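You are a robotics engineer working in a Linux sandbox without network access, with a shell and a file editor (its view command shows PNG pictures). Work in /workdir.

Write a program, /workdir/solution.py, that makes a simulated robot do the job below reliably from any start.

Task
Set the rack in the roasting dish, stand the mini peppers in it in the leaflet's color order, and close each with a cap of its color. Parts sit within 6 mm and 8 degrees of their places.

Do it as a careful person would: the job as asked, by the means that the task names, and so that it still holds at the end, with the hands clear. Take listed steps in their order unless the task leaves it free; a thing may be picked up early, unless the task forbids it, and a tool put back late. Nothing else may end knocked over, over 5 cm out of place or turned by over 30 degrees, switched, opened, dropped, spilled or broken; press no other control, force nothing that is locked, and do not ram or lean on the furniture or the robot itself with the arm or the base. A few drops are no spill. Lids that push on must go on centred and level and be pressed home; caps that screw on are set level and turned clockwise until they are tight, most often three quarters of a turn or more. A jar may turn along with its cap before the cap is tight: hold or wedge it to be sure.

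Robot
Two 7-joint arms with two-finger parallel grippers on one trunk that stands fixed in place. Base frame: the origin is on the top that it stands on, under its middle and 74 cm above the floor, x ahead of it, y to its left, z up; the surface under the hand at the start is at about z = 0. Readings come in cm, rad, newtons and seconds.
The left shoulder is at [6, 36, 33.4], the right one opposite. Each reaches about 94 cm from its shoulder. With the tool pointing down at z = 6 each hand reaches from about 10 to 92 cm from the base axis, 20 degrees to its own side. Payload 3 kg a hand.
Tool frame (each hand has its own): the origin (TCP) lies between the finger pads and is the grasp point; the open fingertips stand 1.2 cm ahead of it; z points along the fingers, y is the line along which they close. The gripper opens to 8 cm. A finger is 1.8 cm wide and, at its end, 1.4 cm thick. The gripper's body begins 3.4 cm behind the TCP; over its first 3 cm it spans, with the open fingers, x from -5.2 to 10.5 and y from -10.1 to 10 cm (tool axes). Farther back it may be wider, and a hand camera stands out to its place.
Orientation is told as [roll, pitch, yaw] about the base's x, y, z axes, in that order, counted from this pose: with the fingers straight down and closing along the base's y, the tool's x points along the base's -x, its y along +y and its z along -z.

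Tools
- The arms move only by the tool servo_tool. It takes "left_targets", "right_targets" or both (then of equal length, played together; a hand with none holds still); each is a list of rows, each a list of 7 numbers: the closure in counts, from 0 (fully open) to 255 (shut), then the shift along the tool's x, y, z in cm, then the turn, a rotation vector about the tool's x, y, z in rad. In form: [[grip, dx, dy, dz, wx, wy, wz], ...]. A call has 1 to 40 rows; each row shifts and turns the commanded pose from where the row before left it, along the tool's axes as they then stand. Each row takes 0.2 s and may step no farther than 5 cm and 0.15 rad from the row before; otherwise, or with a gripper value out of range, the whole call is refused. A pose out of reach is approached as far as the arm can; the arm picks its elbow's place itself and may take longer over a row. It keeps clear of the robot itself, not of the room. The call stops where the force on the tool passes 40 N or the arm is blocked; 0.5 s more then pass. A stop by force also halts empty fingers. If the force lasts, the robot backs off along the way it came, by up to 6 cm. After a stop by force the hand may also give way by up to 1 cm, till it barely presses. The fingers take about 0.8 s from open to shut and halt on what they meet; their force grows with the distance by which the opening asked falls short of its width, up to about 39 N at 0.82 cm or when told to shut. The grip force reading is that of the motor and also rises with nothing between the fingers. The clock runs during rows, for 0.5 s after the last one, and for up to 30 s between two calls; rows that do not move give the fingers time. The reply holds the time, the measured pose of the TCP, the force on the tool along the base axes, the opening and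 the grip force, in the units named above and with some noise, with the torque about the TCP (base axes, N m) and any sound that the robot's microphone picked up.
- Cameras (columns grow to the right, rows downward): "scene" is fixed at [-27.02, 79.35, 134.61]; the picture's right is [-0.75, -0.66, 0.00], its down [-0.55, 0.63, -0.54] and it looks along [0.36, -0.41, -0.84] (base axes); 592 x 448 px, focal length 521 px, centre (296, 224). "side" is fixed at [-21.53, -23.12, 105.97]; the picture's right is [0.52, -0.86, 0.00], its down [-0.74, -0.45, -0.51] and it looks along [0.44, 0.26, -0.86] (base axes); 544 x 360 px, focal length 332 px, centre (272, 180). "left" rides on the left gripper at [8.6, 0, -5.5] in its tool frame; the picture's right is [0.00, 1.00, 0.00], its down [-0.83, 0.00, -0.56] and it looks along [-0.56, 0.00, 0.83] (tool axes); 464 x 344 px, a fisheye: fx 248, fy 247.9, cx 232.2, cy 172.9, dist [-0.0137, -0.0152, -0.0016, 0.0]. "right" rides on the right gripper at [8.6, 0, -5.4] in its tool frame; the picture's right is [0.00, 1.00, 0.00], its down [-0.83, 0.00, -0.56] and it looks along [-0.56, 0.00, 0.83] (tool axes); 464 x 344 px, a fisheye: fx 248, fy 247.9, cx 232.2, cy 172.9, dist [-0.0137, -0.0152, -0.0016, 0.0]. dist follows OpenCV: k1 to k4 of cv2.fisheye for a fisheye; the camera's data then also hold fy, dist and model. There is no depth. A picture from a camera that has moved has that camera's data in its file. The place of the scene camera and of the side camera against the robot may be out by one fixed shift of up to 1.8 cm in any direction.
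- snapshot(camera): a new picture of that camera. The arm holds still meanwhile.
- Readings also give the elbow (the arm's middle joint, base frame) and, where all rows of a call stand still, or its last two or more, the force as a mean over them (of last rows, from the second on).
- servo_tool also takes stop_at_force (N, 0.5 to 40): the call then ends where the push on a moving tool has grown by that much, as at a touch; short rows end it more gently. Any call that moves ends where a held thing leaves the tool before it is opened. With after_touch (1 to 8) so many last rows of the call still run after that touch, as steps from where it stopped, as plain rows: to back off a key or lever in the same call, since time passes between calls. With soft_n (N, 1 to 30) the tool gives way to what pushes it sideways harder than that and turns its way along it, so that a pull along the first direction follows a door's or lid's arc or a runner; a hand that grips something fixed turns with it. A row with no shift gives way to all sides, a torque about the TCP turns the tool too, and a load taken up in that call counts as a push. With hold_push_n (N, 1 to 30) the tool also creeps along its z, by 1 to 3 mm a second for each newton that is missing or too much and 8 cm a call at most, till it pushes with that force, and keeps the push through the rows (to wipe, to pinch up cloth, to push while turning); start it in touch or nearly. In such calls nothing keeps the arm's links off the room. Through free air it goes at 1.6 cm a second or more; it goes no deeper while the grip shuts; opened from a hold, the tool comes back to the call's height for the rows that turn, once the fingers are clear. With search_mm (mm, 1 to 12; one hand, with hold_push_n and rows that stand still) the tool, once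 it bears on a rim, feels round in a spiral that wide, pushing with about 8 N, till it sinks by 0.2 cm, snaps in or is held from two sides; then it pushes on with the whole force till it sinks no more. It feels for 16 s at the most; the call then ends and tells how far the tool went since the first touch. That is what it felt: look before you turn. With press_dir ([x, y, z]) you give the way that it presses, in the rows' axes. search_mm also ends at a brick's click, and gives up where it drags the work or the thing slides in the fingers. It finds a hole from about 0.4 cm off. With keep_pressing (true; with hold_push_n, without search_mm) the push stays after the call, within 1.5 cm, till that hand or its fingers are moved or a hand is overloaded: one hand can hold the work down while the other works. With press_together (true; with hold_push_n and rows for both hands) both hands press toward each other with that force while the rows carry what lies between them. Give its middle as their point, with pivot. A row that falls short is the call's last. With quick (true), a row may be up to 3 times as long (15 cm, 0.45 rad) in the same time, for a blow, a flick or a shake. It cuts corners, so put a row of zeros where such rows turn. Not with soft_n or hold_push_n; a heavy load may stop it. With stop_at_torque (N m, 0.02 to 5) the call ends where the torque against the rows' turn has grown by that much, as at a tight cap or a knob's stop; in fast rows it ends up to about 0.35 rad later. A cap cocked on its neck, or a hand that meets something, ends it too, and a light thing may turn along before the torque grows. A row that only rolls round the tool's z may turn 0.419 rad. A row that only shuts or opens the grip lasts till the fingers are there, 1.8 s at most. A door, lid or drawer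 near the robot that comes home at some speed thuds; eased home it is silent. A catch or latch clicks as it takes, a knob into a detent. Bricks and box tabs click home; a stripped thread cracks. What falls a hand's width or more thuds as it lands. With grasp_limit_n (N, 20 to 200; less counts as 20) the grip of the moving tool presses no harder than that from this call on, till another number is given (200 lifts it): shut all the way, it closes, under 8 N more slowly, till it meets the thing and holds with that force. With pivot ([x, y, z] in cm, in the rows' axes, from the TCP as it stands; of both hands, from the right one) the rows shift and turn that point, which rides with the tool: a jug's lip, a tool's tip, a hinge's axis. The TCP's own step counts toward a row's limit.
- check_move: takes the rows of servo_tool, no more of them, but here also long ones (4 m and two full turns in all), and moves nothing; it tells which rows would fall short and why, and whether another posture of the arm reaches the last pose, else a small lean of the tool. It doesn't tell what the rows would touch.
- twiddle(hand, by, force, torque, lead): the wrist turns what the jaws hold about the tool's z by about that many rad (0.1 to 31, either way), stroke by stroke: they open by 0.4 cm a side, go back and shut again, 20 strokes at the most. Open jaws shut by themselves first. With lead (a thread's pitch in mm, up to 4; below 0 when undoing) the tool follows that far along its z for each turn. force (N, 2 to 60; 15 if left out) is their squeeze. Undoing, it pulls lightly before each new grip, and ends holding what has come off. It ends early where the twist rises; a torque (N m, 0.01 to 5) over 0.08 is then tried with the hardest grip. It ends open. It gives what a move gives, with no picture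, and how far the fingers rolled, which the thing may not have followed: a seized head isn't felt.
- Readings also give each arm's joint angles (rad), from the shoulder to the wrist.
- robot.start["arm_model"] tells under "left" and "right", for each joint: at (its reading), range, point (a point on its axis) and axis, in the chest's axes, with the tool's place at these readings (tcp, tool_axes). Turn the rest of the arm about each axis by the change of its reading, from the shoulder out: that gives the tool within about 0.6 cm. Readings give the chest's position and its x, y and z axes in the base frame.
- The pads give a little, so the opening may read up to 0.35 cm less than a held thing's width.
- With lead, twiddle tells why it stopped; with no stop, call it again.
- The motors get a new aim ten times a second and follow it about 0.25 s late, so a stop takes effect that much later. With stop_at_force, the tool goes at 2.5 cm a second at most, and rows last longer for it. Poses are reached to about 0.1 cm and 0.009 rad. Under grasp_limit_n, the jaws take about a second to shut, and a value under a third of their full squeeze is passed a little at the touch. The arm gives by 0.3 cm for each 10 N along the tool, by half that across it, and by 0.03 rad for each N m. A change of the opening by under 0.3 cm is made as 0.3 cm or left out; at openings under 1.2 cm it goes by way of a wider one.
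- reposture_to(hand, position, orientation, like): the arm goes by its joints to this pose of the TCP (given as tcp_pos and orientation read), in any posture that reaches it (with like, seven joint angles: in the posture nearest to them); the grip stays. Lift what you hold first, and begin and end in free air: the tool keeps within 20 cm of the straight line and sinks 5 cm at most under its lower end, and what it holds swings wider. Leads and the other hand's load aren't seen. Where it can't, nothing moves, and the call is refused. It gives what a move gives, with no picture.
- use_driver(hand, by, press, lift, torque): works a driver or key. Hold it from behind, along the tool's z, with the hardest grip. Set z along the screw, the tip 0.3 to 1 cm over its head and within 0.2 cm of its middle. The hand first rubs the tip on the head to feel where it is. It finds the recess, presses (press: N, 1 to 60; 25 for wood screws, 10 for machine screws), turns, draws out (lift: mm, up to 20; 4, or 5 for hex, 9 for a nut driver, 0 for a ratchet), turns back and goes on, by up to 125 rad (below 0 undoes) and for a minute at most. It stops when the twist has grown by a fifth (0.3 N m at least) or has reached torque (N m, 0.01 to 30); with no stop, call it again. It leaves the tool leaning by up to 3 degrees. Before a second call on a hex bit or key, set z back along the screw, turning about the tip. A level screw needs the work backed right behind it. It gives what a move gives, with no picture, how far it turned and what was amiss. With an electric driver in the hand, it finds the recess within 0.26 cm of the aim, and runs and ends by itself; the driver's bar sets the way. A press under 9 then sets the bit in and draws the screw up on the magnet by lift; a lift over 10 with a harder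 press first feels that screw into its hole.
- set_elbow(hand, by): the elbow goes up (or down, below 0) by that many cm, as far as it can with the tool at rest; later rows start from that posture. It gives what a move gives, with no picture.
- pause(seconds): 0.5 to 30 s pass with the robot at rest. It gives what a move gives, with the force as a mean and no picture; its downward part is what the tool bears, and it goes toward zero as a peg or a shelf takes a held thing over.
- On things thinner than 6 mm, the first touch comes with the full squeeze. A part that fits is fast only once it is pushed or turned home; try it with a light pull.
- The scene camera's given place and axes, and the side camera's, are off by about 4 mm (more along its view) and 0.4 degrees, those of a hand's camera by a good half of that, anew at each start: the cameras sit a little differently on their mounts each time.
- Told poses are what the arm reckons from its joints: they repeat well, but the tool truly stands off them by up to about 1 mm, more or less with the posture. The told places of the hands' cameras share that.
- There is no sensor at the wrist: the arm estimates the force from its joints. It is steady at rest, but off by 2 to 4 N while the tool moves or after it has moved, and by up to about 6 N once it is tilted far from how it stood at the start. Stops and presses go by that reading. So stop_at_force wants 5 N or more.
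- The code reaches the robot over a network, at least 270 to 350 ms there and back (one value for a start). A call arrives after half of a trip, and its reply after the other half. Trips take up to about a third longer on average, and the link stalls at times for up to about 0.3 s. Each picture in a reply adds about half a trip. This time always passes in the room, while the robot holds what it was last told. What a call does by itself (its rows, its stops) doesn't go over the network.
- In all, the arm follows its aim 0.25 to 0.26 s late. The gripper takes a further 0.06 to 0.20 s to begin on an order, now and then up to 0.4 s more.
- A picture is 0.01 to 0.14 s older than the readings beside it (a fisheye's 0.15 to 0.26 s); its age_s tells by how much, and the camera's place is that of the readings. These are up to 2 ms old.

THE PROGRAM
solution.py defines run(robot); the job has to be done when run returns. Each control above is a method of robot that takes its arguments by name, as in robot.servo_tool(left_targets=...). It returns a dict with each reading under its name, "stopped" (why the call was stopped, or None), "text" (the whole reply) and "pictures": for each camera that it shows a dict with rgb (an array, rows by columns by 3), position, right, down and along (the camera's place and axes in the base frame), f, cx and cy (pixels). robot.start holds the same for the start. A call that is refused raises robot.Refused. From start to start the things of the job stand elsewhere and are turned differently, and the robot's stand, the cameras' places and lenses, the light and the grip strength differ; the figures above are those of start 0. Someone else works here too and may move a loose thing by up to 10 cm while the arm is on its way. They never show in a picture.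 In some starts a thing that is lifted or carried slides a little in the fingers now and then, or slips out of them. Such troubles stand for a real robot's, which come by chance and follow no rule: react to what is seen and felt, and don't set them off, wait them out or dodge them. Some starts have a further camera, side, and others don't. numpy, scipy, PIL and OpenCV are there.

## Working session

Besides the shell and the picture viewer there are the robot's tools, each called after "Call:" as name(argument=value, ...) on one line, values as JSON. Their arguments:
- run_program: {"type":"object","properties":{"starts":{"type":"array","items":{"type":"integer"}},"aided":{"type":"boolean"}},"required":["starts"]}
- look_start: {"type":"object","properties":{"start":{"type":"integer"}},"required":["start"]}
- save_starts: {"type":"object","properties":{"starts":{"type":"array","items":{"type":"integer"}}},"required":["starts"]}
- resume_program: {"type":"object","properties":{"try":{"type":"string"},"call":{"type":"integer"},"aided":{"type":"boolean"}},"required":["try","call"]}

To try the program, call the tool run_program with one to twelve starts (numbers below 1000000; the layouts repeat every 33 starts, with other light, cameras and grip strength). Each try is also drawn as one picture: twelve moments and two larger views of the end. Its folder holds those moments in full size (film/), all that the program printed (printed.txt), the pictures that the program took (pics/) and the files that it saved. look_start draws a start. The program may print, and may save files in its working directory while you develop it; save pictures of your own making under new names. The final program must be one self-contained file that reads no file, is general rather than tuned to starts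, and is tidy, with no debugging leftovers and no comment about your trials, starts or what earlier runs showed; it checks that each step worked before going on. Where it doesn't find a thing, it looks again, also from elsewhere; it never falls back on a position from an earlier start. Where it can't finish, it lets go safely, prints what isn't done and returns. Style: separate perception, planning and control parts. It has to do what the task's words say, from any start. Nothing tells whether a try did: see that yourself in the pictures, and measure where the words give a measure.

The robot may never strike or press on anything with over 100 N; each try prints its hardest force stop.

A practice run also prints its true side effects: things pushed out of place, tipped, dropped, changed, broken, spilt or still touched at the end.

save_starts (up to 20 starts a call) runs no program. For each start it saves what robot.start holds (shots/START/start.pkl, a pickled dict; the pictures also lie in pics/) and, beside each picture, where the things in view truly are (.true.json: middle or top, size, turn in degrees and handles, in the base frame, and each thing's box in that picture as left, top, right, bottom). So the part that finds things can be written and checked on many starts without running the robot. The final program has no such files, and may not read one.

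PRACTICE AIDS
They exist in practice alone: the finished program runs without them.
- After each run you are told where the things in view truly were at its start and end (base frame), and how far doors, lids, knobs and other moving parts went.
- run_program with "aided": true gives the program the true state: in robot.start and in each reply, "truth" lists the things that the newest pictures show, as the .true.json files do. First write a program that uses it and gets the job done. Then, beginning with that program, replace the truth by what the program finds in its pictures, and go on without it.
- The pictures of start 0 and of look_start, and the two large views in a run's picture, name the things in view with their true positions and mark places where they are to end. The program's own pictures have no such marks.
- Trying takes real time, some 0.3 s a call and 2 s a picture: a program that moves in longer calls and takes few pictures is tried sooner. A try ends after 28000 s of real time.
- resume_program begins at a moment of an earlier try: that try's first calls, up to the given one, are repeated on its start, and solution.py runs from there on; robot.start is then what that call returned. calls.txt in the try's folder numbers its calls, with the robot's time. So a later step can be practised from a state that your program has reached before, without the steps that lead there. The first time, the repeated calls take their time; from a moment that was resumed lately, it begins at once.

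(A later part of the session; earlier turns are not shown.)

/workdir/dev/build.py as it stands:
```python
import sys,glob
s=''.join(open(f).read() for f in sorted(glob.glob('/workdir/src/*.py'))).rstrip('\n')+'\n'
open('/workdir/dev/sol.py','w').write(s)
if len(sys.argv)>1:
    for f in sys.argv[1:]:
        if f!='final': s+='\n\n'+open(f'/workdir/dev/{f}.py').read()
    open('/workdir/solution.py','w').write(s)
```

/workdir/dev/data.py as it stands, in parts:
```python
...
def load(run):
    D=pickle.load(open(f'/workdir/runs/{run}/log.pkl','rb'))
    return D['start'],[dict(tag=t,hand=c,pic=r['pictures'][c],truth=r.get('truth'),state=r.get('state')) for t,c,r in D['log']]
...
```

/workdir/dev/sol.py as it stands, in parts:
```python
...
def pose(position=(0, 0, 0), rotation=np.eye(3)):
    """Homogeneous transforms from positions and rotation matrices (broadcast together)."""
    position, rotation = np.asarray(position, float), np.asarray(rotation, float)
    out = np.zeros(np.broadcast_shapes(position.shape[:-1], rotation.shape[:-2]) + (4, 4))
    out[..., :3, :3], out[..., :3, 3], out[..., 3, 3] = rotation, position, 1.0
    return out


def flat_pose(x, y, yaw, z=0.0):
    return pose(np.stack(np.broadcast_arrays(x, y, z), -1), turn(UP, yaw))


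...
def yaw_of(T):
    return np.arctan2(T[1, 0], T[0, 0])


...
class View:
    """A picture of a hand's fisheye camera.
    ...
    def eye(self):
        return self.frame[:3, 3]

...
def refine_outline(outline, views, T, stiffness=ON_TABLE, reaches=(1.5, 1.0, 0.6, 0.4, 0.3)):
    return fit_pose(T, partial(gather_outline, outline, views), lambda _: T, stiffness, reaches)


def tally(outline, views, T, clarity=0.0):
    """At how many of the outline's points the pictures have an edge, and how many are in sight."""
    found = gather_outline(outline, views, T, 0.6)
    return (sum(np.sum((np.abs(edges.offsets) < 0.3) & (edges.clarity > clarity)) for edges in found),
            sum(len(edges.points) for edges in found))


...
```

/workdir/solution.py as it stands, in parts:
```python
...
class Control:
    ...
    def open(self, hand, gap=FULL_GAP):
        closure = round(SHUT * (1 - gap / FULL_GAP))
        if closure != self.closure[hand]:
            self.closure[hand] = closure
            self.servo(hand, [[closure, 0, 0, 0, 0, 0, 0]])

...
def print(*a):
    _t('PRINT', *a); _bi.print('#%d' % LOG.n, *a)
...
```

Call:
run_program(starts=[311,301,320], aided=true)

```text
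start 311: the program ran to its end; ended at 758 s after 364 calls; force stops 0; side effects: none; picture: runs/041_start311/film.png
truly, at the start (base frame, cm): cream roasting dish middle [32.8, 18.1, 1.7], turned -90.0 degrees; steel pepper rack middle [27.4, 61.2, 2.5], turned -92.0 degrees; red mini pepper middle [21.9, -17.6, 3.8], turned 92.0 degrees; red pepper cap middle [51.9, 54.6, 2.9], turned -90.0 degrees; yellow mini pepper middle [29.8, -10.5, 3.8], turned -176.0 degrees; yellow pepper cap middle [44.0, 46.9, 2.9], turned -50.0 degrees; green mini pepper middle [44.3, -34.8, 2.3], turned -92.0 degrees; green pepper cap middle [44.0, 70.2, 2.9], turned -10.0 degrees; orange mini pepper middle [17.8, -24.6, 2.8], turned 178.0 degrees; orange pepper cap middle [51.9, 62.4, 2.9], turned 30.0 degrees; orange mini pepper middle [33.3, -18.5, 3.8], turned 10.0 degrees; orange pepper cap middle [57.6, 45.6, 2.3], turned -20.0 degrees; green mini pepper middle [14.8, -13.7, 2.8], turned 94.0 degrees; green pepper cap middle [44.0, 54.6, 2.9], turned 110.0 degrees; yellow mini pepper middle [27.5, -36.4, 3.8], turned -169.0 degrees; yellow pepper cap middle [54.8, 76.3, 2.1], turned 75.0 degrees
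truly, at the end (base frame, cm): cream roasting dish middle [32.8, 18.1, 1.7], turned -90.0 degrees; steel pepper rack middle [32.7, 18.1, 2.9], turned -90.0 degrees; red mini pepper middle [28.3, 6.1, 3.2], turned 105.0 degrees; red pepper cap middle [36.9, 30.2, 7.3], turned -143.0 degrees; yellow mini pepper middle [28.4, 14.0, 3.2], turned -162.0 degrees; yellow pepper cap middle [28.5, 14.1, 7.3], turned -119.0 degrees; green mini pepper middle [28.3, 22.2, 3.2], turned 90.0 degrees; green pepper cap middle [28.4, 22.1, 7.3], turned -20.0 degrees; orange mini pepper middle [28.3, 30.1, 3.2], turned 152.0 degrees; orange pepper cap middle [28.1, 30.0, 7.3], turned 135.0 degrees; orange mini pepper middle [36.9, 6.3, 3.2], turned 25.0 degrees; orange pepper cap middle [36.9, 6.1, 7.3], turned -153.0 degrees; green mini pepper middle [36.9, 14.0, 3.2], turned -168.0 degrees; green pepper cap middle [37.0, 14.2, 7.3], turned 115.0 degrees; yellow mini pepper middle [36.9, 22.0, 3.2], turned -165.0 degrees; yellow pepper cap middle [37.0, 22.2, 7.3], turned 34.0 degrees
#168 Trying again: the fingers closed to 0.0 cm on the green pepper.
#364 The job is done.
cpu 65 pics 80 t 758.0 MB 322

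start 301: the program ran to its end; ended at 864 s after 402 calls; force stops 0; side effects: none; picture: runs/041_start301/film.png
truly, at the start (base frame, cm): cream roasting dish middle [32.9, 24.8, 1.7], turned -88.0 degrees; steel pepper rack middle [28.0, 65.3, 2.5], turned -90.0 degrees; red mini pepper middle [21.1, -4.4, 3.8], turned -24.0 degrees; red pepper cap middle [53.7, 60.2, 2.9], turned 129.0 degrees; yellow mini pepper middle [32.7, 1.6, 3.1], turned 157.0 degrees; yellow pepper cap middle [44.0, 51.9, 2.9], turned -50.0 degrees; green mini pepper middle [29.1, -41.2, 2.3], turned 15.0 degrees; green pepper cap middle [43.1, 75.1, 2.9], turned -153.0 degrees; orange mini pepper middle [22.3, -22.6, 3.8], turned -177.0 degrees; orange pepper cap middle [52.9, 69.1, 2.9], turned 154.0 degrees; orange mini pepper middle [33.3, -13.5, 3.8], turned 10.0 degrees; orange pepper cap middle [53.4, 49.6, 2.9], turned -85.0 degrees; green mini pepper middle [14.9, -16.3, 2.8], turned -166.0 degrees; green pepper cap middle [44.0, 59.6, 2.9], turned 110.0 degrees; yellow mini pepper middle [20.0, -40.3, 2.3], turned 179.0 degrees; yellow pepper cap middle [57.6, 79.4, 2.3], turned -166.0 degrees
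truly, at the end (base frame, cm): cream roasting dish middle [32.9, 24.8, 1.7], turned -88.0 degrees; steel pepper rack middle [32.8, 24.7, 2.9], turned -89.0 degrees; red mini pepper middle [36.9, 36.8, 3.2], turned 34.0 degrees; red pepper cap middle [28.8, 12.8, 7.3], turned 78.0 degrees; yellow mini pepper middle [28.9, 20.8, 3.2], turned 163.0 degrees; yellow pepper cap middle [37.2, 29.0, 7.3], turned -85.0 degrees; green mini pepper middle [37.3, 20.6, 3.2], turned 51.0 degrees; green pepper cap middle [28.4, 28.7, 7.3], turned 157.0 degrees; orange mini pepper middle [28.3, 36.6, 3.2], turned 171.0 degrees; orange pepper cap middle [37.4, 13.0, 7.3], turned 65.0 degrees; orange mini pepper middle [37.5, 12.9, 3.2], turned -9.0 degrees; orange pepper cap middle [28.3, 36.6, 7.3], turned -142.0 degrees; green mini pepper middle [28.3, 28.6, 3.2], turned 132.0 degrees; green pepper cap middle [37.3, 20.7, 7.3], turned 101.0 degrees; yellow mini pepper middle [37.1, 29.0, 3.2], turned -129.0 degrees; yellow pepper cap middle [28.8, 20.8, 7.3], turned 1.0 degrees
#135 Trying again: the fingers closed to 0.0 cm on the orange pepper.
#155 Trying again: the green pepper can't be taken as it lies.
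#272 Trying again: the green cap slipped out of the fingers.
#402 The job is done.
cpu 95 pics 87 t 863.6 MB 321

start 320: the program ran to its end; ended at 704 s after 330 calls; force stops 0; side effects: none; picture: runs/041_start320/film.png
truly, at the start (base frame, cm): cream roasting dish middle [30.5, 18.0, 1.7], turned -89.0 degrees; steel pepper rack middle [27.2, 59.2, 2.5], turned -86.0 degrees; red mini pepper middle [14.9, -16.9, 2.8], turned 62.0 degrees; red pepper cap middle [51.9, 54.6, 2.9], turned -90.0 degrees; yellow mini pepper middle [33.3, -10.5, 3.8], turned -65.0 degrees; yellow pepper cap middle [44.0, 46.9, 2.9], turned -50.0 degrees; green mini pepper middle [31.0, -45.8, 2.3], turned 20.0 degrees; green pepper cap middle [42.6, 71.7, 2.9], turned 51.0 degrees; orange mini pepper middle [24.7, -26.5, 3.8], turned -15.0 degrees; orange pepper cap middle [51.9, 62.4, 2.9], turned 30.0 degrees; orange mini pepper middle [33.3, -18.5, 3.8], turned 10.0 degrees; orange pepper cap middle [54.8, 43.7, 2.9], turned 147.0 degrees; green mini pepper middle [25.2, -7.2, 3.8], turned -159.0 degrees; green pepper cap middle [44.0, 54.6, 2.9], turned 110.0 degrees; yellow mini pepper middle [21.5, -36.4, 3.8], turned -63.0 degrees; yellow pepper cap middle [54.9, 76.3, 2.1], turned -135.0 degrees
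truly, at the end (base frame, cm): cream roasting dish middle [30.5, 18.0, 1.7], turned -89.0 degrees; steel pepper rack middle [30.5, 18.0, 2.9], turned -89.0 degrees; red mini pepper middle [34.7, 30.1, 3.2], turned 48.0 degrees; red pepper cap middle [26.5, 5.9, 7.3], turned -165.0 degrees; yellow mini pepper middle [26.5, 13.8, 3.2], turned -101.0 degrees; yellow pepper cap middle [26.4, 13.9, 7.3], turned -49.0 degrees; green mini pepper middle [34.8, 14.0, 3.2], turned -27.0 degrees; green pepper cap middle [26.1, 21.8, 7.3], turned -47.0 degrees; orange mini pepper middle [26.0, 29.9, 3.2], turned -92.0 degrees; orange pepper cap middle [26.0, 29.9, 7.3], turned -65.0 degrees; orange mini pepper middle [35.1, 6.0, 3.2], turned -9.0 degrees; orange pepper cap middle [35.2, 6.0, 7.3], turned 25.0 degrees; green mini pepper middle [26.2, 21.8, 3.2], turned -125.0 degrees; green pepper cap middle [34.8, 14.0, 7.3], turned 84.0 degrees; yellow mini pepper middle [34.6, 22.1, 3.2], turned 170.0 degrees; yellow pepper cap middle [34.7, 22.0, 7.3], turned -81.0 degrees
#161 Trying again: the green pepper can't be taken as it lies.
#330 The job is done.
cpu 68 pics 73 t 703.9 MB 317
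```

```bash
cd /workdir && python3 dev/build.py final && cmp solution.py /tmp/final_v1.py; python3 - <<'EOF'
for r in ('040_start311','039_start301','040_start320'):
    L=[l.split() for l in open(f'/workdir/runs/{r}/calls.txt')]
    s=''
    for l in L:
        s+={'reposture_to':'r','snapshot':'*','servo_tool':'s'}[l[3]]
    print(r)
    for i in range(0,len(s),100): print(i+1,s[i:i+100])
EOF
ls runs/040_start311/pics | grep png | tr '\n' ' '; cat runs/040_start311/pics/$(ls runs/040_start311/pics | grep json | sed -n 20p)
```

```text
040_start311
1 r*r*r*rrr*rr*r*r*rrr*r*r*rr*rr*rr*r*rrs*ssss*r*r*ssss*rrrs*ssssrr*r*ssss*rrrrrs*ssssrrr*ssss*rs*ssss
101 r*ssss*rs*ssssrr*ssss*rrs*ssssrr*ssss*rs*ssssr*rr*ssss*rs*rr*r*ssssrr*ssss*rrrs*ssssr*ssss*rs*ssssr*
201 ssss*rrrs*ssssrrr*ssss*rrrs*ssssr*ssss*rs*ssssr*ssss*rrs*rr*r*ssssrr*ssss*rrs*ssssrr*ssss*rs*ssssrr*
301 ssss*rrs*r*ssssrr*ssss*rrs*rrrs*ssssr*ssss*rs*ssssrr*ssss*rrr*rrrr*rr*r
039_start301
1 r*r*r*rr*r*r*r*rrr*r*r*rrr*rrr*rr*rr*rs*ssss*r*r*ssss*rrs*ssssr*ssss*rs*ssssrr*ssss*rs*ssssr*ssss*rs
101 *ssssr*ssss*rrs*ssssr*ssss*rs*ssssr*ssss*rrr*ssssr*ssss*rrs*ssssrrr*ssss*rrrs*ssssr*ssss*rrs*ssssr*s
201 sss*rrrrrs*rrr*ssssrrrr*rrrr*rrrrr*r*ssss*rs*ssssr*ssss*rrrs*ssssrr*ssss*rs*ssssrr*ssss*rrs*ssssrrr*
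301 ssss*rrs*ssssr*ssss*rs*r*r*rr*ssssrr*ssss*rrs*ssssrrr*ssss*rrs*ssssrr*ssss*rrs*ssssrrr*ssss*rrrrr*rr
401 *r
040_start320
1 r*r*r*rr*r*r*r*rr*r*r*rrr*r*rr*rr*rs*ssss*r*r*ssss*rrrs*ssssrr*ssss*rs*ssssr*ssss*rs*ssssr*ssss*rs*s
101 sssr*ssss*rrs*ssssrrr*ssss*rrs*ssssrr*ssss*rrs*ssssrr*ssss*rrs*ssssrr*rr*rr*ssss*rrrrs*ssssrrrr*r*r*
201 r*r*r*ssss*rs*ssssr*ssss*rrrrs*ssssrr*ssss*rs*ssssrr*ssss*rs*ssssr*ssss*rs*ssssrr*ssss*rrrs*ssssrr*s
301 sss*rrs*ssssrr*ssss*rrs*ssssrr*rrr*ssss*rrs*ssssrr*ssss*rrrrr*rr*r
000_left.png 000_right.png 000_scene.png 000_side.png 002_right.png 004_left.png 007_left.png 012_right.png 016_right.png 018_right.png 021_right.png 027_left.png 029_left.png 032_left.png 036_left.png 040_left.png 044_right.png 047_right.png 052_left.png 058_left.png 061_left.png 063_right.png 070_left.png 077_left.png 086_left.png 088_left.png 094_left.png 103_right.png 113_right.png 119_right.png 123_right.png 130_right.png 136_right.png 139_right.png 147_right.png 153_right.png 157_right.png 165_right.png 171_right.png 175_right.png 181_right.png 185_right.png 190_right.png 194_right.png 197_right.png 199_right.png 207_right.png 212_right.png 218_left.png 225_left.png 230_left.png 233_left.png 240_left.png 245_left.png 251_left.png 259_left.png 265_left.png 270_left.png 277_left.png 282_left.png 285_left.png 292_left.png 297_left.png 301_left.png 305_left.png 307_left.png 314_left.png 319_left.png 324_left.png 331_left.png 337_left.png 340_left.png 347_left.png 352_left.png 357_left.png 359_left.png 366_left.png 371_left.png 376_left.png 381_left.png 387_left.png 393_left.png 396_left.png 403_left.png 408_left.png 413_right.png 418_left.png 421_left.png {"position": [20.2, 63.31, 20.33], "right": [0.2852, 0.9584, 0.0026], "down": [0.8736, -0.2611, 0.4106], "along": [0.3943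, -0.1147, -0.9118], "f": 248.0, "cx": 232.2, "cy": 172.9, "fy": 247.9, "dist": [-0.0137, -0.0152, -0.0016, 0.0], "model": "fisheye", "age_s": 0.174}
```

```bash
cd /workdir && cat src/35_eyes.py; cat dev/ov.py
```

```text
# ----------------------------------------------------------------------------------------------
# Perception: keeping the world up to date
# ----------------------------------------------------------------------------------------------

FAIR_SUPPORT, GOOD_SUPPORT, FAIR_LIKENESS = 0.4, 0.5, 0.6
STAYS_PUT = springs((0.2, 0.2, 1e-3), (1e-4, 1e-4, 0.015))
ANYHOW = springs((5.0, 5.0, 2.0), (0.15, 0.15, 0.3))


def table_spots(yaws):
    return grid(np.arange(10, 72, 2), np.arange(-64, 92, 2), np.radians(yaws))


def find_furnishings(world, views):
    """Look for whichever of rack, dish, walls, leaflet and boards is still unknown."""
    def if_likely(outline, T):
        return T if T is not None and likeness(outline, views, T) > FAIR_LIKENESS else None

    any_way = table_spots(np.arange(-180, 0, 7.5))
    if world.rack is None:
        world.rack = if_likely(RACK_EDGES, locate(RACK_EDGES, views, any_way))
    if world.dish is None:
        dish = locate(DISH_EDGES, views, clear_of([world.rack], any_way))
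        world.dish = None if dish is None else if_likely(DISH_EDGES, best_lengthwise(views, dish))
    world.corner = find_corner(views)
    if world.leaflet is None:
        spots = table_spots(np.arange(-45, 46, 7.5))
        spots = spots[(spots[:, 0] > 26) & (spots[:, 0] < world.corner[0] - 10)]
        world.leaflet = if_likely(SHEET_EDGES, locate(SHEET_EDGES, views, spots))
    while world.rack is not None and world.dish is not None:
        spots = clear_of([world.rack, world.dish, *dict(world.boards).values()], any_way)
        found = {half: if_likely(outline, locate(outline, views, spots))
                 for half, outline in BOARD_EDGES.items() if half not in dict(world.boards)}
        found = [(half, T) for half, T in found.items() if T is not None]
        if not found:
            break
        world.boards.append(max(found, key=lambda board: likeness(BOARD_EDGES[board[0]], views, board[1])))


def sighting(outline, view, T, enough):
    """The pose as a new picture sharpens it, and whether the picture confirms it (None: can't tell)."""
    distance = np.linalg.norm(T[:3, 3] - view.eye)
    if distance > 48.0 or tally(outline, [view], T)[1] < 25:
        return T, None
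    sharper = refine_outline(outline, [view], T, STAYS_PUT, (0.6, 0.4, 0.3))
    hits, in_sight = tally(outline, [view], sharper, clarity=0.5)
    if hits < enough * in_sight:
        return T, False if distance < 40.0 else None
    return sharper if distance < 40.0 else T, True


def update_furnishings(world, view):
    """Sharpen dish and rack by a picture, or doubt them. Gives whether it shows the dish unmoved."""
    mark(view, view.crowded, world, world.parts)
    seated, verdicts = world.rack_seated(), {}
    if world.rack is not None:
        rack, verdicts["rack"] = sighting(RACK_EDGES_IN_DISH if seated else RACK_EDGES_ANYWHERE, view, world.rack, 0.8)
        if seated:
            world.dish = rack @ np.linalg.inv(world.rack) @ world.dish
        world.rack = rack
    dish, verdicts["dish"] = sighting(DISH_EDGES, view, world.dish, 0.55)
    if not world.filled():
        world.dish = dish
    if seated and verdicts["rack"]:
        return True
    world.doubts |= {name for name, verdict in verdicts.items() if verdict is False}
    return bool(verdicts["dish"])


def spots_round(T):
    shifts = np.arange(-12, 13, 1.5)
    return grid(shifts, shifts, np.radians(np.arange(-30, 31, 6))) + (*T[:2, 3], yaw_of(T))


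def shift_between(T, other):
    """About how far the ends of a long thing lie apart at two poses."""
    return np.linalg.norm(difference(T, other) * (1, 1, 1, 15, 15, 15))


def find_dish_again(world, view):
    """Find the dish near its last place; what is in it has gone along. Gives whether it had stayed."""
    view.crowded[:] = 0
    stayed = refine_outline(DISH_EDGES, [view], world.dish, STAYS_PUT, (0.6, 0.4, 0.3))
    dish = locate(DISH_EDGES, [view], spots_round(world.dish))
    dish = best_lengthwise([view], stayed if dish is None else dish)
    if dish_merit([view], dish) < dish_merit([view], stayed) + 0.15:
        dish = stayed
    if support(DISH_EDGES, [view], dish) < FAIR_SUPPORT:
        return False
    moved, move = shift_between(dish, world.dish) > 0.6, dish @ np.linalg.inv(world.dish)
    if moved:
        world.rack = move @ world.rack if world.rack_seated() else world.rack
        for part in filter(world.in_dish, world.parts):
            part.pose, part.views = move @ part.pose, []
    if moved or not world.filled():
        world.dish = dish
    return not moved


def find_rack_again(world, view):
    """Find the rack near its last place, be it on something. Gives whether it had stayed."""
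    if world.filled():
        return find_dish_again(world, view)
    x, y, yaw = *world.rack[:2, 3], yaw_of(world.rack)
    starts = [world.rack, locate(RACK_EDGES, [view], spots_round(world.rack)), world.rack_seat(world.rack)]
    starts += [flat_pose(x + dx, y + dy, yaw, z) for dx, dy, z in grid((-2, 0, 2), (-2, 0, 2), (0.5, 3.0))]
    fits = [refine_outline(RACK_EDGES_ANYWHERE, [view], T, ANYHOW, (1.5, 1.5, 1.0, 0.7, 0.5, 0.3))
            for T in starts if T is not None]
    rack = max(fits, key=partial(support, RACK_EDGES_ANYWHERE, [view]))
    if support(RACK_EDGES_ANYWHERE, [view], rack) < GOOD_SUPPORT:
        return False
    if tilt_of(rack) < 0.03 and rack[2, 3] < 0.9:
        level = DISH_FLOOR * within(world.dish, (2.0, 2.0), rack[:3, 3])
        rack = refine_outline(RACK_EDGES_ANYWHERE, [view], flat_pose(*rack[:2, 3], yaw_of(rack), level))
    moved, world.rack = shift_between(rack, world.rack) > 0.8, rack
    return not moved


def find_in_hand(world, view, part):
    """A carried part as the picture of the hand that holds it shows it; it may have slid or swung."""
    if part.shape is RACK:
        stiffness = springs((0.4, 0.4, 0.4), (0.05, 0.05, 0.1))

        def fit(start):
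            T = refine_outline(RACK_EDGES_ANYWHERE, [view], start, stiffness, (1.0, 0.7, 0.5, 0.3, 0.2, 0.2))
            return replace(part, pose=T, score=support(RACK_EDGES_ANYWHERE, [view], T))

        return best_after_slides(fit, view.tool, part.pose, (0, 0.6), (0, -0.12, 0.12), enough=0.8)

    stiffness = springs((0.3, 0.1, 0.3), (0.1, 0.25, 0.1), view.tool[:3, :3])
    spin = np.r_[0, 0, 0, part.pose[:3, 2]]
    stiffness -= 0.98 * np.outer(stiffness @ spin, stiffness @ spin) / (spin @ stiffness @ spin)
    backdrop = Backdrop(replace(world, rack=None), view, part, world.parts)

    def fit(start):
        reaches = (0.8, 0.6, 0.4, 0.3, 0.2, 0.2)
        return fit_part(replace(part, pose=start), [backdrop], reaches, lambda _: start, stiffness)

    drops = (0, 0.7, 1.4, 2.1) if part.shape is PEPPER else (0, 0.5)
    seen = best_after_slides(fit, view.tool, part.pose, drops, (0, -0.3, 0.3), enough=0.9)
    seen.add_tint(backdrop.tint(seen) * (seen.score > FAIR_MATCH))
    return seen


def best_after_slides(fit, tool, T, drops, swings, enough):
    """The fit from a held pose or, if clearly better, from where a slide in the fingers would leave it."""
    best = None
    for swing, drop in grid(swings, drops):
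        seen = fit(raised(tool @ pose(rotation=turn((0, 1, 0), swing)) @ np.linalg.inv(tool) @ T, -drop))
        if best is None or seen.score > best.score + 0.05:
            best = seen
        if best.score > enough:
            break
    return best


def clings(world, view, part):
    """Whether a part that was let go is still where the hand held it, on one finger or the other."""
    backdrop = Backdrop(replace(world, rack=None), view, part, [])
    return part.shape is not RACK and any(
        backdrop.match(replace(part, pose=pose(side * view.tool[:3, 1]) @ part.pose)) > 0.6 for side in (-0.6, 0, 0.6))


def mark_carried(view, part):
    """Rule the carried part out of a picture, so that it isn't taken for something on the table."""
    points = grid(*[(-half - 0.3, half + 0.3) for half in RACK_HALF], (0, RACK_TOP))
    if part.shape is RACK:
        points = apply(part.pose, np.linspace(points[:, None], points[None], 9).reshape(-1, 3))
    else:
        points = part.centre + 1.15 * (body_points(part) - part.centre)
    if view.faces(part.centre):
        view.fill(view.carried, points, 1)


"""ov.py RUN cols scale idx... : pictures with the believed world drawn in"""
import sys,pickle,numpy as np,cv2
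sys.path.insert(0,'/workdir/dev')
import data; from data import S,dots,bright; from mont import mont
SH={'pepper':S.PEPPER,'cap':S.CAP,'rack':S.RACK}
_c={}
def getlog(run):
    if run not in _c: _c[run]=pickle.load(open(f'/workdir/runs/{run}/log.pkl','rb'))
    return _c[run]
def mkworld(d):
    W=S.World(corner=d['corner'],leaflet=d['leaflet'],order=d['order'],dish=d['dish'],rack=d['rack'],boards=list(d['boards']))
    W.parts=[S.Part(SH[s],c,T,[],sc) for s,c,T,sc,n in d['parts']]
    return W
def worldat(D,i):
    ks=[k for k in D['worlds'] if k<=i]; return D['worlds'][max(ks) if ks else min(D['worlds'])]
def mkview(D,i):
    t,h,r=D['log'][i];st=r['state'];d=worldat(D,i)
    if 'casts' not in D: D['casts']={k:[S.View(q['pictures'][k],k,data.tool_of(q['state'],k),8,np.eye(4)).cast for t2,k2,q in D['log'][:30] if k2==k] for k in S.HANDS}
    v=S.View(r['pictures'][h],h,data.tool_of(st,h),st[h+'_finger_gap'],d['mounts'][h],(),D['casts'][h]);v.bgr=np.dstack(v.maps["rgb"][::-1]).astype(np.uint8);v.tag=t;v.state=st
    return v
COL={'red':(255,0,255),'orange':(0,200,255),'yellow':(255,255,255),'green':(255,255,0)}
def draw(W,v,load=None,sc=2):
    im=cv2.resize(bright(v.bgr),None,fx=sc,fy=sc,interpolation=cv2.INTER_CUBIC)
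    if W.dish is not None: dots(im,v.project(S.DISH_EDGES.at(W.dish)[0]),(255,0,0),sc)
    if W.rack is not None: dots(im,v.project(S.RACK_EDGES.at(W.rack)[0]),(0,255,0),sc)
    for p in W.parts+([load] if load else []):
        if p.shape is S.RACK: dots(im,v.project(S.RACK_EDGES.at(p.pose)[0]),(0,255,0),sc);continue
        if S.dot(S.unit(p.centre-v.eye),v.frame[:3,2])<0.3: continue
        for pts,l in S.pieces(W,p,v.eye): dots(im,v.project(S.contour(v,pts,24)[0]),COL[p.colour],sc,0.8)
        u=v.project(p.centre)*sc;cv2.putText(im,'%s%.2f'%(p.shape.name[0],p.score),(int(u[0])-18,int(u[1])),0,0.42,(255,255,255),1,cv2.LINE_AA)
    return im
def show(run,idx,cols,scale,out='/workdir/view/a.png'):
    D=getlog(run);ims=[]
    for i in idx:
        d=worldat(D,i);W=mkworld(d);l=d['load']
        ims.append(draw(W,mkview(D,i),l and S.Part(SH[l[0]],l[1],l[2],[],l[3])))
    mont(ims,cols,out,scale/2,[f'{i} {D["log"][i][0]} {D["log"][i][1]}' for i in idx])
if __name__=='__main__': show(sys.argv[1],[int(a) for a in sys.argv[4:]],int(sys.argv[2]),float(sys.argv[3]))
```

```bash
cd /workdir && cat src/20_view.py; cat dev/data.py | head -60
```

```text
# ----------------------------------------------------------------------------------------------
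# Perception: pictures, edges and the fit of a pose to them
# ----------------------------------------------------------------------------------------------

WARM, YELLOW, GREEN, DULL, HOLLOW, UNSURE = range(6)
LABELS = {"red": WARM, "orange": WARM, "yellow": YELLOW, "green": GREEN}
PALE_PATCH, PALE = grid((0.0, -0.4, -0.8), np.r_[-8:-5:0.25, 5:8:0.25], (-3.4,)), np.array([1.0, 1.0, 1.125])


def ramp(value, low, high):
    return np.clip((value - low) / (high - low), 0.0, 1.0)


def colour_maps(u, v, value):
    """How surely each pixel is red or orange, yellow, green, or none of them.

    u is its share of red over green, v of green over blue. Glare pales a bright skin, while wood
    and stuffing are reddest in the shade; so the bounds go by the pixel's value and by the wood.
    """
    def by_value(*bounds):
        return np.interp(value, (60, 130, 200), bounds)

    wooden = (u > 0.08) & (u < 0.38) & (v > -0.05) & (v < 0.3) & (value > 35)
    wood = np.percentile(u[wooden], 90) if wooden.sum() > 2000 else 0.27
    margins = [np.minimum(u - by_value(0.17, 0.3, 0.55) * v - wood - by_value(0.13, 0.05, -0.06), u - 1.1 * v),
               np.minimum(v - 0.86 * u - by_value(0.12, 0.11, 0.06), u + 0.19 * v - 0.06),
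               np.minimum(0.63 * v - u - by_value(0.09, 0.11, 0.13), 0.06 - u - 0.19 * v)]
    colours = [ramp(margin, -width, width) for margin, width in zip(margins, (0.06, 0.07, 0.07))]
    colours[YELLOW] *= 1 - cv2.dilate(colours[GREEN], np.ones((5, 5))) * (u < 0.12)
    return np.stack(colours + [1 - np.max(colours, 0)]).astype(np.float32)


def smooth(image):
    return cv2.split(cv2.GaussianBlur(image.astype(np.float32), (0, 0), 0.7))


@lru_cache(maxsize=12)
def maps_of(view):
    """The maps that things are looked for in. They are large, so only those last used are kept."""
    rgb = r, g, b = [np.minimum(channel / share, 255 / view.balance.max())
                     for channel, share in zip(smooth(view.image), view.balance)]
    value = np.maximum(np.maximum(r, g), b) + 6
    chroma = np.stack([r - g, g - b]) / value
    return {"rgb": rgb, "chroma": chroma, "colours": colour_maps(*chroma, value), "bright": np.log(value),
            "light": np.log(g + 6), "pale": np.log(b + 6), "warm": np.log((r + 6) / (b + 6))}


def finger_hulls(gap):
    """Convex pieces (tool frame) that cover what a hand's camera sees of its own gripper."""
    tip = np.vstack([grid((-1.05, 1.05), (-0.1, 1.6), (1.4,)), grid((-1.2, 1.2), (-0.1, 2.1), (-0.9,))])
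    root = np.vstack([grid((-1.2, 1.2), (0.2, 2.1), (-0.6,)), grid((-1.3, 1.3), (1.0, 3.1), (-3.6,))])
    fingers = [(piece + (0, gap / 2, 0)) * (1, side, 1) for piece in (tip, root) for side in (1, -1)]
    return fingers + [grid((-2.3, 2.3), (y, y + 1.5), (-3.15, -6.0)) for y in np.arange(-10.5, 10, 1.5)]


class View:
    """A picture of a hand's fisheye camera.

    Its masks tell where it shows the gripper (blind), a carried part and other parts (crowded).
    The camera's colour cast, as seen on the gripper's pale body now and before, is taken out of its maps.
    """

    def __init__(self, picture, hand, tool, gap, mount, screens=(), casts=()):
        axes = np.array([picture["right"], picture["down"], picture["along"]], float).T
        self.hand, self.tool, self.screens = hand, tool, list(screens)
        self.told = pose(picture["position"], Rotation.from_matrix(axes).as_matrix())
        self.frame = self.told @ mount
        self.focal = np.array([picture["f"], picture["fy"]], float)
        self.centre = np.array([picture["cx"], picture["cy"]], float)
        self.lens = np.r_[np.asarray(picture["dist"], float)[::-1], 1.0]

        self.image = np.array(picture["rgb"])
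        patch = np.array([lookup(channel, self.project(apply(tool, PALE_PATCH))) for channel in smooth(self.image)]) + 1
        patch = patch[:, (patch.min(0) > 15) & (patch.max(0) < 250)]
        self.cast = np.median(patch / patch[1], 1) / PALE if patch.size else np.ones(3)
        self.balance = np.median([*casts, self.cast], 0).astype(np.float32)

        rows, columns = np.indices(self.image.shape[:2])
        self.blind = (np.hypot(columns - self.centre[0], rows - self.centre[1]) > self.focal[0]).astype(np.uint8)
        self.carried, self.crowded = np.zeros_like(self.blind), np.zeros_like(self.blind)
        for hull in finger_hulls(gap):
            self.fill(self.blind, apply(tool, hull), 1)

    @property
    def eye(self):
        return self.frame[:3, 3]

    @property
    def maps(self):
        return maps_of(self)

    def faces(self, point):
        return dot(unit(point - self.eye), self.frame[:3, 2]) > 0.25

    def screened(self, points):
        """Whether one of the solids that the picture was told of hides each point."""
        rays = np.linspace(self.eye, points, 16)[1:-1]
        return np.any([solid.distance(rays).min(0) < 1.0 for solid in self.screens], axis=0)

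    def project(self, points):
        local = to_local(self.frame, points)
        across = np.linalg.norm(local[..., :2], axis=-1, keepdims=True) + 1e-9
        angle = np.arctan2(across, local[..., 2:])
        bent = angle * np.polyval(self.lens, np.minimum(angle, 1.3) ** 2)
        return local[..., :2] / across * bent * self.focal + self.centre

    def meet(self, pixels, height):
        """Where the rays of the pixels meet a level plane."""
        flat = (np.asarray(pixels, float) - self.centre) / self.focal
        bent = angle = np.linalg.norm(flat, axis=-1, keepdims=True) + 1e-9
        for _ in range(5):
            angle = bent / np.polyval(self.lens, angle ** 2)
        rays = np.concatenate([flat / bent * np.sin(angle), np.cos(angle)], -1) @ self.frame[:3, :3].T
        return self.eye + rays * (height - self.eye[2]) / np.minimum(rays[..., 2:], -1e-3)

    def fill(self, image, points, value):
        """Paint the convex outline of the points."""
        corners = cv2.convexHull(np.round(self.project(points) * 16).astype(np.int32))
        cv2.fillConvexPoly(image, corners, int(value), cv2.LINE_8, 4)


def lookup(image, pixels, outside=0, order=0):
    return map_coordinates(image, (pixels[..., 1], pixels[..., 0]), order=order, cval=outside)


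def falls(image, spots):
    """By how much the image falls at each spot of some search lines."""
    return -8.0 * gaussian_filter1d(lookup(image, spots, order=1), 1.6, axis=-1, order=1, mode="nearest")


def edge_offsets(fall, steps):
    """For each search line: where its nearest strong fall is, and how clear that is."""
    best = np.argmax((np.minimum(fall, 0.3 + 0.3 * fall) * np.exp(-(steps / steps[-1]) ** 2))[:, 1:-1], -1) + 1
    rows = np.arange(len(best))
    for _ in range(3):
        best = np.clip(best + np.sign(fall[rows, best + 1] - fall[rows, best - 1]).astype(int)
                       * (np.maximum(fall[rows, best + 1], fall[rows, best - 1]) > fall[rows, best]), 1, len(steps) - 2)
    before, peak, after = (fall[rows, best + shift] for shift in (-1, 0, 1))
    between = np.clip(0.5 * (before - after) / np.minimum(before - 2 * peak + after, -1e-6), -1, 1)
    return steps[best] + between * (steps[1] - steps[0]), ramp(peak, 0.04, 0.25)


@dataclass
class Edges:
    """Points of a model, and how far (cm, along normal) a picture's edges lie from them."""
    view: View
    points: np.ndarray
    normals: np.ndarray
    offsets: np.ndarray
    clarity: np.ndarray
    weights: np.ndarray

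    def levers(self, origin):
        return np.c_[self.normals, np.cross(self.points - origin, self.normals)]


def find_edges(view, points, normals, reach, signal):
    """Search across a contour. normals point out of it and across the line of sight."""
    pixels = view.project(points)
    per_cm = (view.project(points + 0.1 * normals) - pixels) / 0.1
    scale = np.linalg.norm(per_cm, axis=-1)
    half = int(2 * (reach * np.median(scale) + 3))
    steps = np.arange(-half, half + 1) / 2
    offsets, clarity = edge_offsets(signal(pixels[:, None] + steps[:, None] * unit(per_cm)[:, None]), steps)
    return Edges(view, points, normals, offsets / scale, clarity, clarity / (0.15 ** 2 + (1.5 / scale) ** 2))


def least_squares(rows, found, stiffness, pull, reach):
    """The step that best explains the offsets of the edges found, discounting outliers, against a spring."""
    offsets, weights = np.concatenate([e.offsets for e in found]), np.concatenate([e.weights for e in found])
    step = np.zeros(rows.shape[1])
    for width in (2.0, 1.0, 0.6, 0.4):
        trust = weights / (1 + ((offsets - rows @ step) / (width * reach)) ** 2) ** 2
        step = np.linalg.solve(rows.T * trust @ rows + stiffness, rows.T @ (trust * offsets) + stiffness @ pull)
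    return step


def difference(T, start):
    """The change that nudged() needs to take the start to the pose."""
    return np.r_[T[:3, 3] - start[:3, 3], Rotation.from_matrix(T[:3, :3] @ start[:3, :3].T).as_rotvec()]


def springs(shift, spin, axes=np.eye(3)):
    """A stiffness that lets a pose move by about so much along and about the given axes."""
    both = np.kron(np.eye(2), axes)
    return both @ np.diag(1 / np.r_[shift, spin] ** 2) @ both.T


def fit_pose(T, gather, anchor, stiffness, reaches):
    """Move a pose onto the edges that gather(pose, reach) finds; springs tie it to anchor(pose)."""
    for reach in reaches:
        found = gather(T, reach)
        if not found:
            break
        rows = np.vstack([e.levers(T[:3, 3]) for e in found])
        T = nudged(T, least_squares(rows, found, stiffness, difference(anchor(T), T), reach))
    return T


import sys,pickle,glob,json,numpy as np,cv2
sys.path.insert(0,'/workdir/dev')
from mont import mont
RUNS=['007_start4','007_start17']+['008_start%d'%i for i in (0,1,9,12,19,23,28,31)]
def load(run):
    D=pickle.load(open(f'/workdir/runs/{run}/log.pkl','rb'))
    return D['start'],[dict(tag=t,hand=c,pic=r['pictures'][c],truth=r.get('truth'),state=r.get('state')) for t,c,r in D['log']]
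def truth(run):
    i=int(run.split('start')[1])%33;th={}
    for f in glob.glob(f'/workdir/shots/{i}/pics/*.true.json'):
        for t in json.load(open(f))['things']: th[(t['name'],tuple(t['centre']))]=t
    return list(th.values())
def bgr(p): return np.ascontiguousarray(p['rgb'][:,:,::-1])
import sol as S
def tool_of(st,h):
    return S.pose(st[h+'_tcp_pos'],S.Rotation.from_euler('xyz',st[h+'_orientation']).as_matrix()@S.TOOL_DOWN)
def views(run,mounts=None):
    s,L=load(run);V=[]
    for l in L:
        h=l['hand'];v=S.View(l['pic'],h,tool_of(l['state'],h),l['state'][h+'_finger_gap'],np.eye(4) if mounts is None else mounts[h])
        v.bgr=bgr(l['pic']);v.truth=l['truth'];v.tool=tool_of(l['state'],h);v.tag=l['tag'];V.append(v)
    return V
def tpose(run,name,z=0):
    t=[t for t in truth(run) if name in t['name']][0];return S.flat_pose(*t['centre'][:2],np.radians(t['yaw']),z)
def bright(im): return cv2.convertScaleAbs(im,alpha=min(2.2,235/np.percentile(im,98)))
def dots(im,uv,col,sc=1,r=1):
    for p in uv.reshape(-1,2):
        if np.isfinite(p).all() and abs(p).max()<3000: cv2.circle(im,tuple((((p+0.5)*sc-0.5)*16).astype(int)),int(r*16),col,-1,cv2.LINE_AA,4)
```

```bash
cd /workdir/dev && export OMP_NUM_THREADS=1 && cat > relrack.py <<'EOF'
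"""relrack.py RUN x y yaw: the rack against the dish in each picture of an unaided run"""
import sys,glob,json,os,numpy as np,cv2
sys.path.insert(0,'/workdir/dev')
import sol as S
np.set_printoptions(precision=2,suppress=True,linewidth=200)
def views(run):
    ref={}
    for f in sorted(glob.glob(f'/workdir/runs/{run}/pics/*.json')):
        n,h=os.path.basename(f)[:-5].split('_')
        if h not in S.HANDS: continue
        p=json.load(open(f));p['rgb']=cv2.imread(f[:-4]+'png')[:,:,::-1]
        ax=np.array([p['right'],p['down'],p['along']]).T
        C=S.pose((8.6,0,-5.5),S.Rotation.from_matrix(np.array([[0,1,0],[-.83,0,-.56],[-.56,0,.83]]).T).as_matrix())
        tool=S.pose(p['position'],S.Rotation.from_matrix(ax).as_matrix())@np.linalg.inv(C)
        v=S.View(p,h,tool,6.0,np.eye(4));v.n=n
        yield v
if __name__=='__main__':
    run=sys.argv[1];x,y,a=map(float,sys.argv[2:5])
    D=S.flat_pose(x,y,np.radians(a));R=S.flat_pose(x,y,np.radians(a),S.DISH_FLOOR)
    for v in views(run):
        if np.linalg.norm(v.eye-D[:3,3])>42: continue
        d=S.refine_outline(S.DISH_EDGES,[v],D,S.ON_TABLE,(0.8,0.6,0.4,0.3));r=S.refine_outline(S.RACK_EDGES_IN_DISH,[v],R,S.ON_TABLE,(0.8,0.6,0.4,0.3))
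        td,tr=S.tally(S.DISH_EDGES,[v],d,0.5),S.tally(S.RACK_EDGES_IN_DISH,[v],r,0.5)
        if td[1]>15: print(v.n,v.hand,'dish',d[:2,3]-(x,y),td,'rack',r[:2,3]-(x,y),tr,'rel',r[:2,3]-d[:2,3],'%.1f'%np.degrees(S.yaw_of(r)-S.yaw_of(d)))
EOF
python3 relrack.py 040_start311 32.8 18.1 -90 | sed 's/np.int64//g'
```

```text
004 left dish [-0.28 -0.36] ((96), 98) rack [0.09 0.61] ((13), 128) rel [0.37 0.97] -4.4
012 right dish [ 0.05 -0.05] ((34), 34) rack [ 0.46 -0.31] ((8), 27) rel [ 0.41 -0.26] 1.3
016 right dish [-0.19 -0.1 ] ((74), 74) rack [-0.01  0.41] ((16), 125) rel [0.18 0.51] -0.2
018 right dish [ 0.03 -0.01] ((95), 96) rack [-0.08  0.85] ((18), 128) rel [-0.12  0.86] 0.1
021 right dish [-0.05  0.21] ((71), 72) rack [-0.34  0.74] ((12), 124) rel [-0.28  0.53] -0.0
027 left dish [-0.36  0.02] ((71), 71) rack [-0.15  0.34] ((14), 126) rel [0.21 0.32] -0.7
029 left dish [-0.19 -0.31] ((97), 98) rack [0.69 0.48] ((25), 128) rel [0.88 0.8 ] -0.0
032 left dish [ 0.16 -0.21] ((96), 97) rack [0.41 0.24] ((16), 128) rel [0.25 0.46] 2.2
061 left dish [-1.22 -0.21] ((39), 84) rack [ 0.01 -0.16] ((30), 118) rel [1.22 0.06] 5.6
070 left dish [-0.16 -0.24] ((78), 84) rack [-0.44 -0.28] ((120), 123) rel [-0.29 -0.04] 0.0
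086 left dish [-0.18  0.14] ((27), 27) rack [-0.38  0.14] ((57), 60) rel [-0.2 -0. ] 0.3
113 right dish [-0.13 -0.1 ] ((33), 38) rack [0.02 0.03] ((23), 26) rel [0.15 0.12] 2.1
119 right dish [-0.14 -0.07] ((35), 40) rack [-0.43  0.22] ((23), 24) rel [-0.29  0.29] -0.1
130 right dish [-0.03  0.18] ((60), 61) rack [-0.23  0.47] ((53), 62) rel [-0.2   0.28] 0.1
136 right dish [-0.02  0.21] ((71), 72) rack [-0.25  0.44] ((75), 77) rel [-0.24  0.23] -0.0
147 right dish [ 0.03 -0.1 ] ((51), 52) rack [-0.19  0.24] ((60), 65) rel [-0.22  0.34] 0.1
153 right dish [ 0.01 -0.09] ((62), 63) rack [-0.23  0.29] ((53), 56) rel [-0.24  0.38] 0.1
165 right dish [ 0.05 -0.06] ((66), 70) rack [-0.24  0.33] ((47), 50) rel [-0.28  0.38] 0.1
171 right dish [ 0.01 -0.07] ((78), 79) rack [-0.26  0.35] ((37), 41) rel [-0.27  0.42] 0.0
181 right dish [-0.05  0.2 ] ((21), 22) rack [0.02 0.31] ((11), 15) rel [0.07 0.11] -1.4
207 right dish [-0.28  0.24] ((53), 53) rack [-0.55  0.45] ((44), 44) rel [-0.27  0.21] 0.3
212 right dish [-0.22  0.  ] ((54), 58) rack [-0.46  0.51] ((34), 35) rel [-0.25  0.5 ] 0.1
225 left dish [-0.26 -0.27] ((43), 43) rack [-0.49  0.16] ((26), 32) rel [-0.23  0.43] 0.5
230 left dish [-0.24 -0.25] ((55), 55) rack [-0.17  0.3 ] ((18), 26) rel [0.08 0.55] -1.3
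240 left dish [-0.2  -0.19] ((35), 35) rack [-0.41  0.18] ((22), 24) rel [-0.21  0.37] 0.0
245 left dish [-0.2 -0.2] ((43), 43) rack [-0.47 -0.09] ((8), 12) rel [-0.27  0.11] 2.2
259 left dish [-0.19 -0.24] ((35), 41) rack [0. 0.] (0, 0) rel [0.19 0.24] 0.3
265 left dish [-0.17 -0.23] ((37), 45) rack [ 1.34 -0.39] ((6), 22) rel [ 1.51 -0.17] 3.5
277 left dish [-0.36 -0.08] ((34), 44) rack [0.38 0.09] (0, 0) rel [0.74 0.17] 0.1
282 left dish [-0.35 -0.  ] ((37), 47) rack [0.32 0.31] ((9), 16) rel [0.67 0.32] -1.7
292 left dish [-0.3  -0.84] ((44), 51) rack [-0.03  0.14] ((22), 27) rel [0.27 0.98] 2.1
297 left dish [-0.34 -0.05] ((52), 52) rack [-0.48  0.16] ((15), 22) rel [-0.14  0.21] 0.9
314 left dish [-0.26  0.19] ((20), 20) rack [0. 0.] (0, 0) rel [ 0.26 -0.19] 0.0
319 left dish [-0.26  0.22] ((25), 25) rack [0. 0.] (0, 0) rel [ 0.26 -0.22] 0.1
331 left dish [-0.26  0.24] ((24), 26) rack [0. 0.] ((8), 11) rel [ 0.26 -0.24] 0.1
337 left dish [-0.08  0.25] ((29), 31) rack [0. 0.] ((3), 9) rel [ 0.08 -0.25] -0.3
347 left dish [ 0.17 -1.04] ((47), 57) rack [0. 0.] ((6), 12) rel [-0.17  1.04] 0.3
352 left dish [ 0.13 -1.42] ((55), 66) rack [0. 0.] ((5), 10) rel [-0.13  1.42] 0.2
366 left dish [-0.18  0.16] ((20), 28) rack [0.17 0.56] ((5), 11) rel [0.35 0.4 ] -1.4
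371 left dish [-0.15  0.17] ((27), 33) rack [0. 0.] ((3), 10) rel [ 0.15 -0.17] -0.1
403 left dish [-0.14 -0.22] ((37), 39) rack [-0.01  0.21] ((10), 14) rel [0.13 0.43] 1.7
408 left dish [-0.18 -0.18] ((43), 45) rack [0. 0.] (0, 0) rel [0.18 0.18] -0.1
413 right dish [-1.44 -0.67] ((35), 36) rack [-0.22  0.19] ((12), 13) rel [1.22 0.87] -0.1
418 left dish [-2.52  0.15] ((15), 26) rack [-0.29  0.11] ((5), 11) rel [ 2.23 -0.03] -4.8
421 left dish [-0.2  -0.31] ((73), 90) rack [0. 0.] (0, 0) rel [0.2  0.31] -0.2
```

```bash
cd /workdir/dev && export OMP_NUM_THREADS=1 && python3 judge.py $(ls ../runs | grep -E '^(032|033|041)') | sed -E 's/ z \[.*\] tilt/ tilt/' | cut -c1-190
```

```text
032_start238 rack [ 0.  -0.1] -0.0 | n 7 7 pepper/rack 0.09/0.31 /dish 0.15/0.38 | cap/pepper 0.14/0.28 /rack 0.18/0.48 /dish 0.21/0.41 tilt 0 dish err [0.17 0.03]
032_start243 rack [ 0.1 -0.2] -0.0 | n 7 7 pepper/rack 0.22/0.36 /dish 0.31/0.40 | cap/pepper 0.14/0.22 /rack 0.20/0.25 /dish 0.26/0.38 tilt 0 dish err [ 0.14 -0.22]
032_start244 rack [ 0.1 -0.1] -0.2 | n 7 7 pepper/rack 0.22/0.28 /dish 0.17/0.34 | cap/pepper 0.10/0.22 /rack 0.15/0.29 /dish 0.15/0.32 tilt 0 dish err [ 0.12 -0.19]
032_start245 rack [ 0.1 -0.1] -0.4 | n 7 7 pepper/rack 0.14/0.27 /dish 0.20/0.32 | cap/pepper 0.14/0.22 /rack 0.19/0.25 /dish 0.20/0.29 tilt 0 dish err [ 0.11 -0.02]
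032_start246 rack [ 0.09 -0.11] -0.5 | n 7 7 pepper/rack 0.27/0.34 /dish 0.32/0.35 | cap/pepper 0.14/0.22 /rack 0.22/0.35 /dish 0.19/0.37 tilt 0 dish err [-0.12 -0.09]
032_start247 rack [0.  0.1] -0.0 | n 7 7 pepper/rack 0.16/0.29 /dish 0.15/0.22 | cap/pepper 0.17/0.22 /rack 0.20/0.38 /dish 0.12/0.30 tilt 0 dish err [-0.08 -0.15]
032_start248 rack [ 0.01 -0.2 ] 0.2 | n 7 7 pepper/rack 0.20/0.31 /dish 0.20/0.34 | cap/pepper 0.14/0.22 /rack 0.21/0.28 /dish 0.22/0.47 tilt 0 dish err [ 0.11 -0.05]
032_start249 rack [0.1 0. ] 0.1 | n 7 7 pepper/rack 0.19/0.22 /dish 0.15/0.30 | cap/pepper 0.12/0.20 /rack 0.22/0.24 /dish 0.18/0.32 tilt 0 dish err [ 0.05 -0.1 ]
032_start250 rack [-0.2  -0.02] -0.2 | n 7 7 pepper/rack 0.21/0.29 /dish 0.16/0.25 | cap/pepper 0.10/0.20 /rack 0.23/0.40 /dish 0.23/0.29 tilt 0 dish err [ 0.01 -0.18]
032_start251 rack [ 0.1 -0.1] 0.3 | n 7 7 pepper/rack 0.19/0.22 /dish 0.11/0.17 | cap/pepper 0.14/0.22 /rack 0.21/0.31 /dish 0.13/0.35 tilt 0 dish err [-0.11 -0.1 ]
032_start252 rack [-0.09 -0.11] 0.2 | n 7 7 pepper/rack 0.17/0.22 /dish 0.21/0.26 | cap/pepper 0.10/0.22 /rack 0.17/0.22 /dish 0.19/0.32 tilt 0 dish err [ 0.02 -0.16]
033_start253 rack [0. 0.] -0.3 | n 7 7 pepper/rack 0.20/0.29 /dish 0.19/0.29 | cap/pepper 0.14/0.22 /rack 0.15/0.42 /dish 0.15/0.42 tilt 0 dish err [0.1  0.05]
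033_start254 rack [-0.1  0. ] -0.4 | n 7 7 pepper/rack 0.16/0.22 /dish 0.14/0.23 | cap/pepper 0.10/0.22 /rack 0.15/0.21 /dish 0.18/0.24 tilt 0 dish err [-0.11  0.12]
033_start255 rack [-0.1  0.1] 0.3 | n 7 7 pepper/rack 0.12/0.22 /dish 0.14/0.35 | cap/pepper 0.14/0.22 /rack 0.17/0.33 /dish 0.17/0.38 tilt 0 dish err [-0.06 -0.04]
033_start256 rack [0. 0.] 0.1 | n 7 7 pepper/rack 0.16/0.28 /dish 0.15/0.29 | cap/pepper 0.14/0.22 /rack 0.12/0.14 /dish 0.11/0.14 tilt 0 dish err [0.1  0.03]
033_start257 rack [ 0.1 -0.1] -0.1 | n 7 7 pepper/rack 0.20/0.36 /dish 0.10/0.22 | cap/pepper 0.20/0.22 /rack 0.22/0.37 /dish 0.22/0.22 tilt 0 dish err [-0.16  0.02]
033_start258 rack [0.11 0.09] -0.0 | n 7 7 pepper/rack 0.20/0.28 /dish 0.13/0.22 | cap/pepper 0.12/0.20 /rack 0.21/0.38 /dish 0.11/0.25 tilt 0 dish err [-0.08  0.06]
033_start259 rack [ 0.1 -0.1] -179.4 | n 7 7 pepper/rack 0.12/0.26 /dish 0.22/0.37 | cap/pepper 0.14/0.20 /rack 0.24/0.40 /dish 0.23/0.49 tilt 0 dish err [-0.09 -0.19]
033_start260 rack [ 0.1 -0.2] -0.0 | n 7 7 pepper/rack 0.18/0.30 /dish 0.23/0.40 | cap/pepper 0.20/0.22 /rack 0.13/0.36 /dish 0.23/0.58 tilt 0 dish err [ 0.08 -0.07]
033_start261 rack [0.2  0.01] 0.1 | n 7 7 pepper/rack 0.15/0.20 /dish 0.25/0.39 | cap/pepper 0.14/0.20 /rack 0.17/0.27 /dish 0.29/0.41 tilt 0 dish err [ 0.07 -0.05]
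033_start262 rack [ 0.09 -0.11] -0.1 | n 7 7 pepper/rack 0.17/0.31 /dish 0.23/0.36 | cap/pepper 0.14/0.20 /rack 0.14/0.23 /dish 0.15/0.26 tilt 0 dish err [ 0.06 -0.02]
033_start263 rack [ 0.1  -0.01] -0.2 | n 7 7 pepper/rack 0.24/0.30 /dish 0.17/0.27 | cap/pepper 0.14/0.20 /rack 0.31/0.41 /dish 0.25/0.31 tilt 0 dish err [-0.18 -0.07]
041_start301 rack [ 0.1 -0.1] -0.7 | n 7 7 pepper/rack 0.22/0.38 /dish 0.11/0.31 | cap/pepper 0.10/0.14 /rack 0.21/0.29 /dish 0.14/0.21 tilt 0 dish err [-0.12 -0.09]
041_start311 rack [-0.  -0.1] -0.3 | n 7 7 pepper/rack 0.14/0.22 /dish 0.22/0.32 | cap/pepper 0.21/0.22 /rack 0.10/0.32 /dish 0.14/0.35 tilt 0 dish err [-0.02 -0.05]
041_start320 rack [0. 0.] -0.2 | n 7 7 pepper/rack 0.13/0.27 /dish 0.13/0.25 | cap/pepper 0.10/0.14 /rack 0.12/0.22 /dish 0.11/0.20 tilt 0 dish err [0.13 0.1 ]
```

```bash
cd /workdir && python3 - <<'EOF'
import cv2,numpy as np
ns=['061_left','070_left','086_left','103_right','113_right','119_right']
ims=[cv2.resize(cv2.imread(f'runs/040_start311/pics/{n}.png'),None,fx=1.15,fy=1.15,interpolation=cv2.INTER_CUBIC) for n in ns]
for im,n in zip(ims,ns): cv2.putText(im,n,(5,20),0,0.7,(0,255,255),2)
cv2.imwrite('view/a.png',np.vstack([np.hstack(ims[:3]),np.hstack(ims[3:])]))
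EOF
```

```text
(no output)
```

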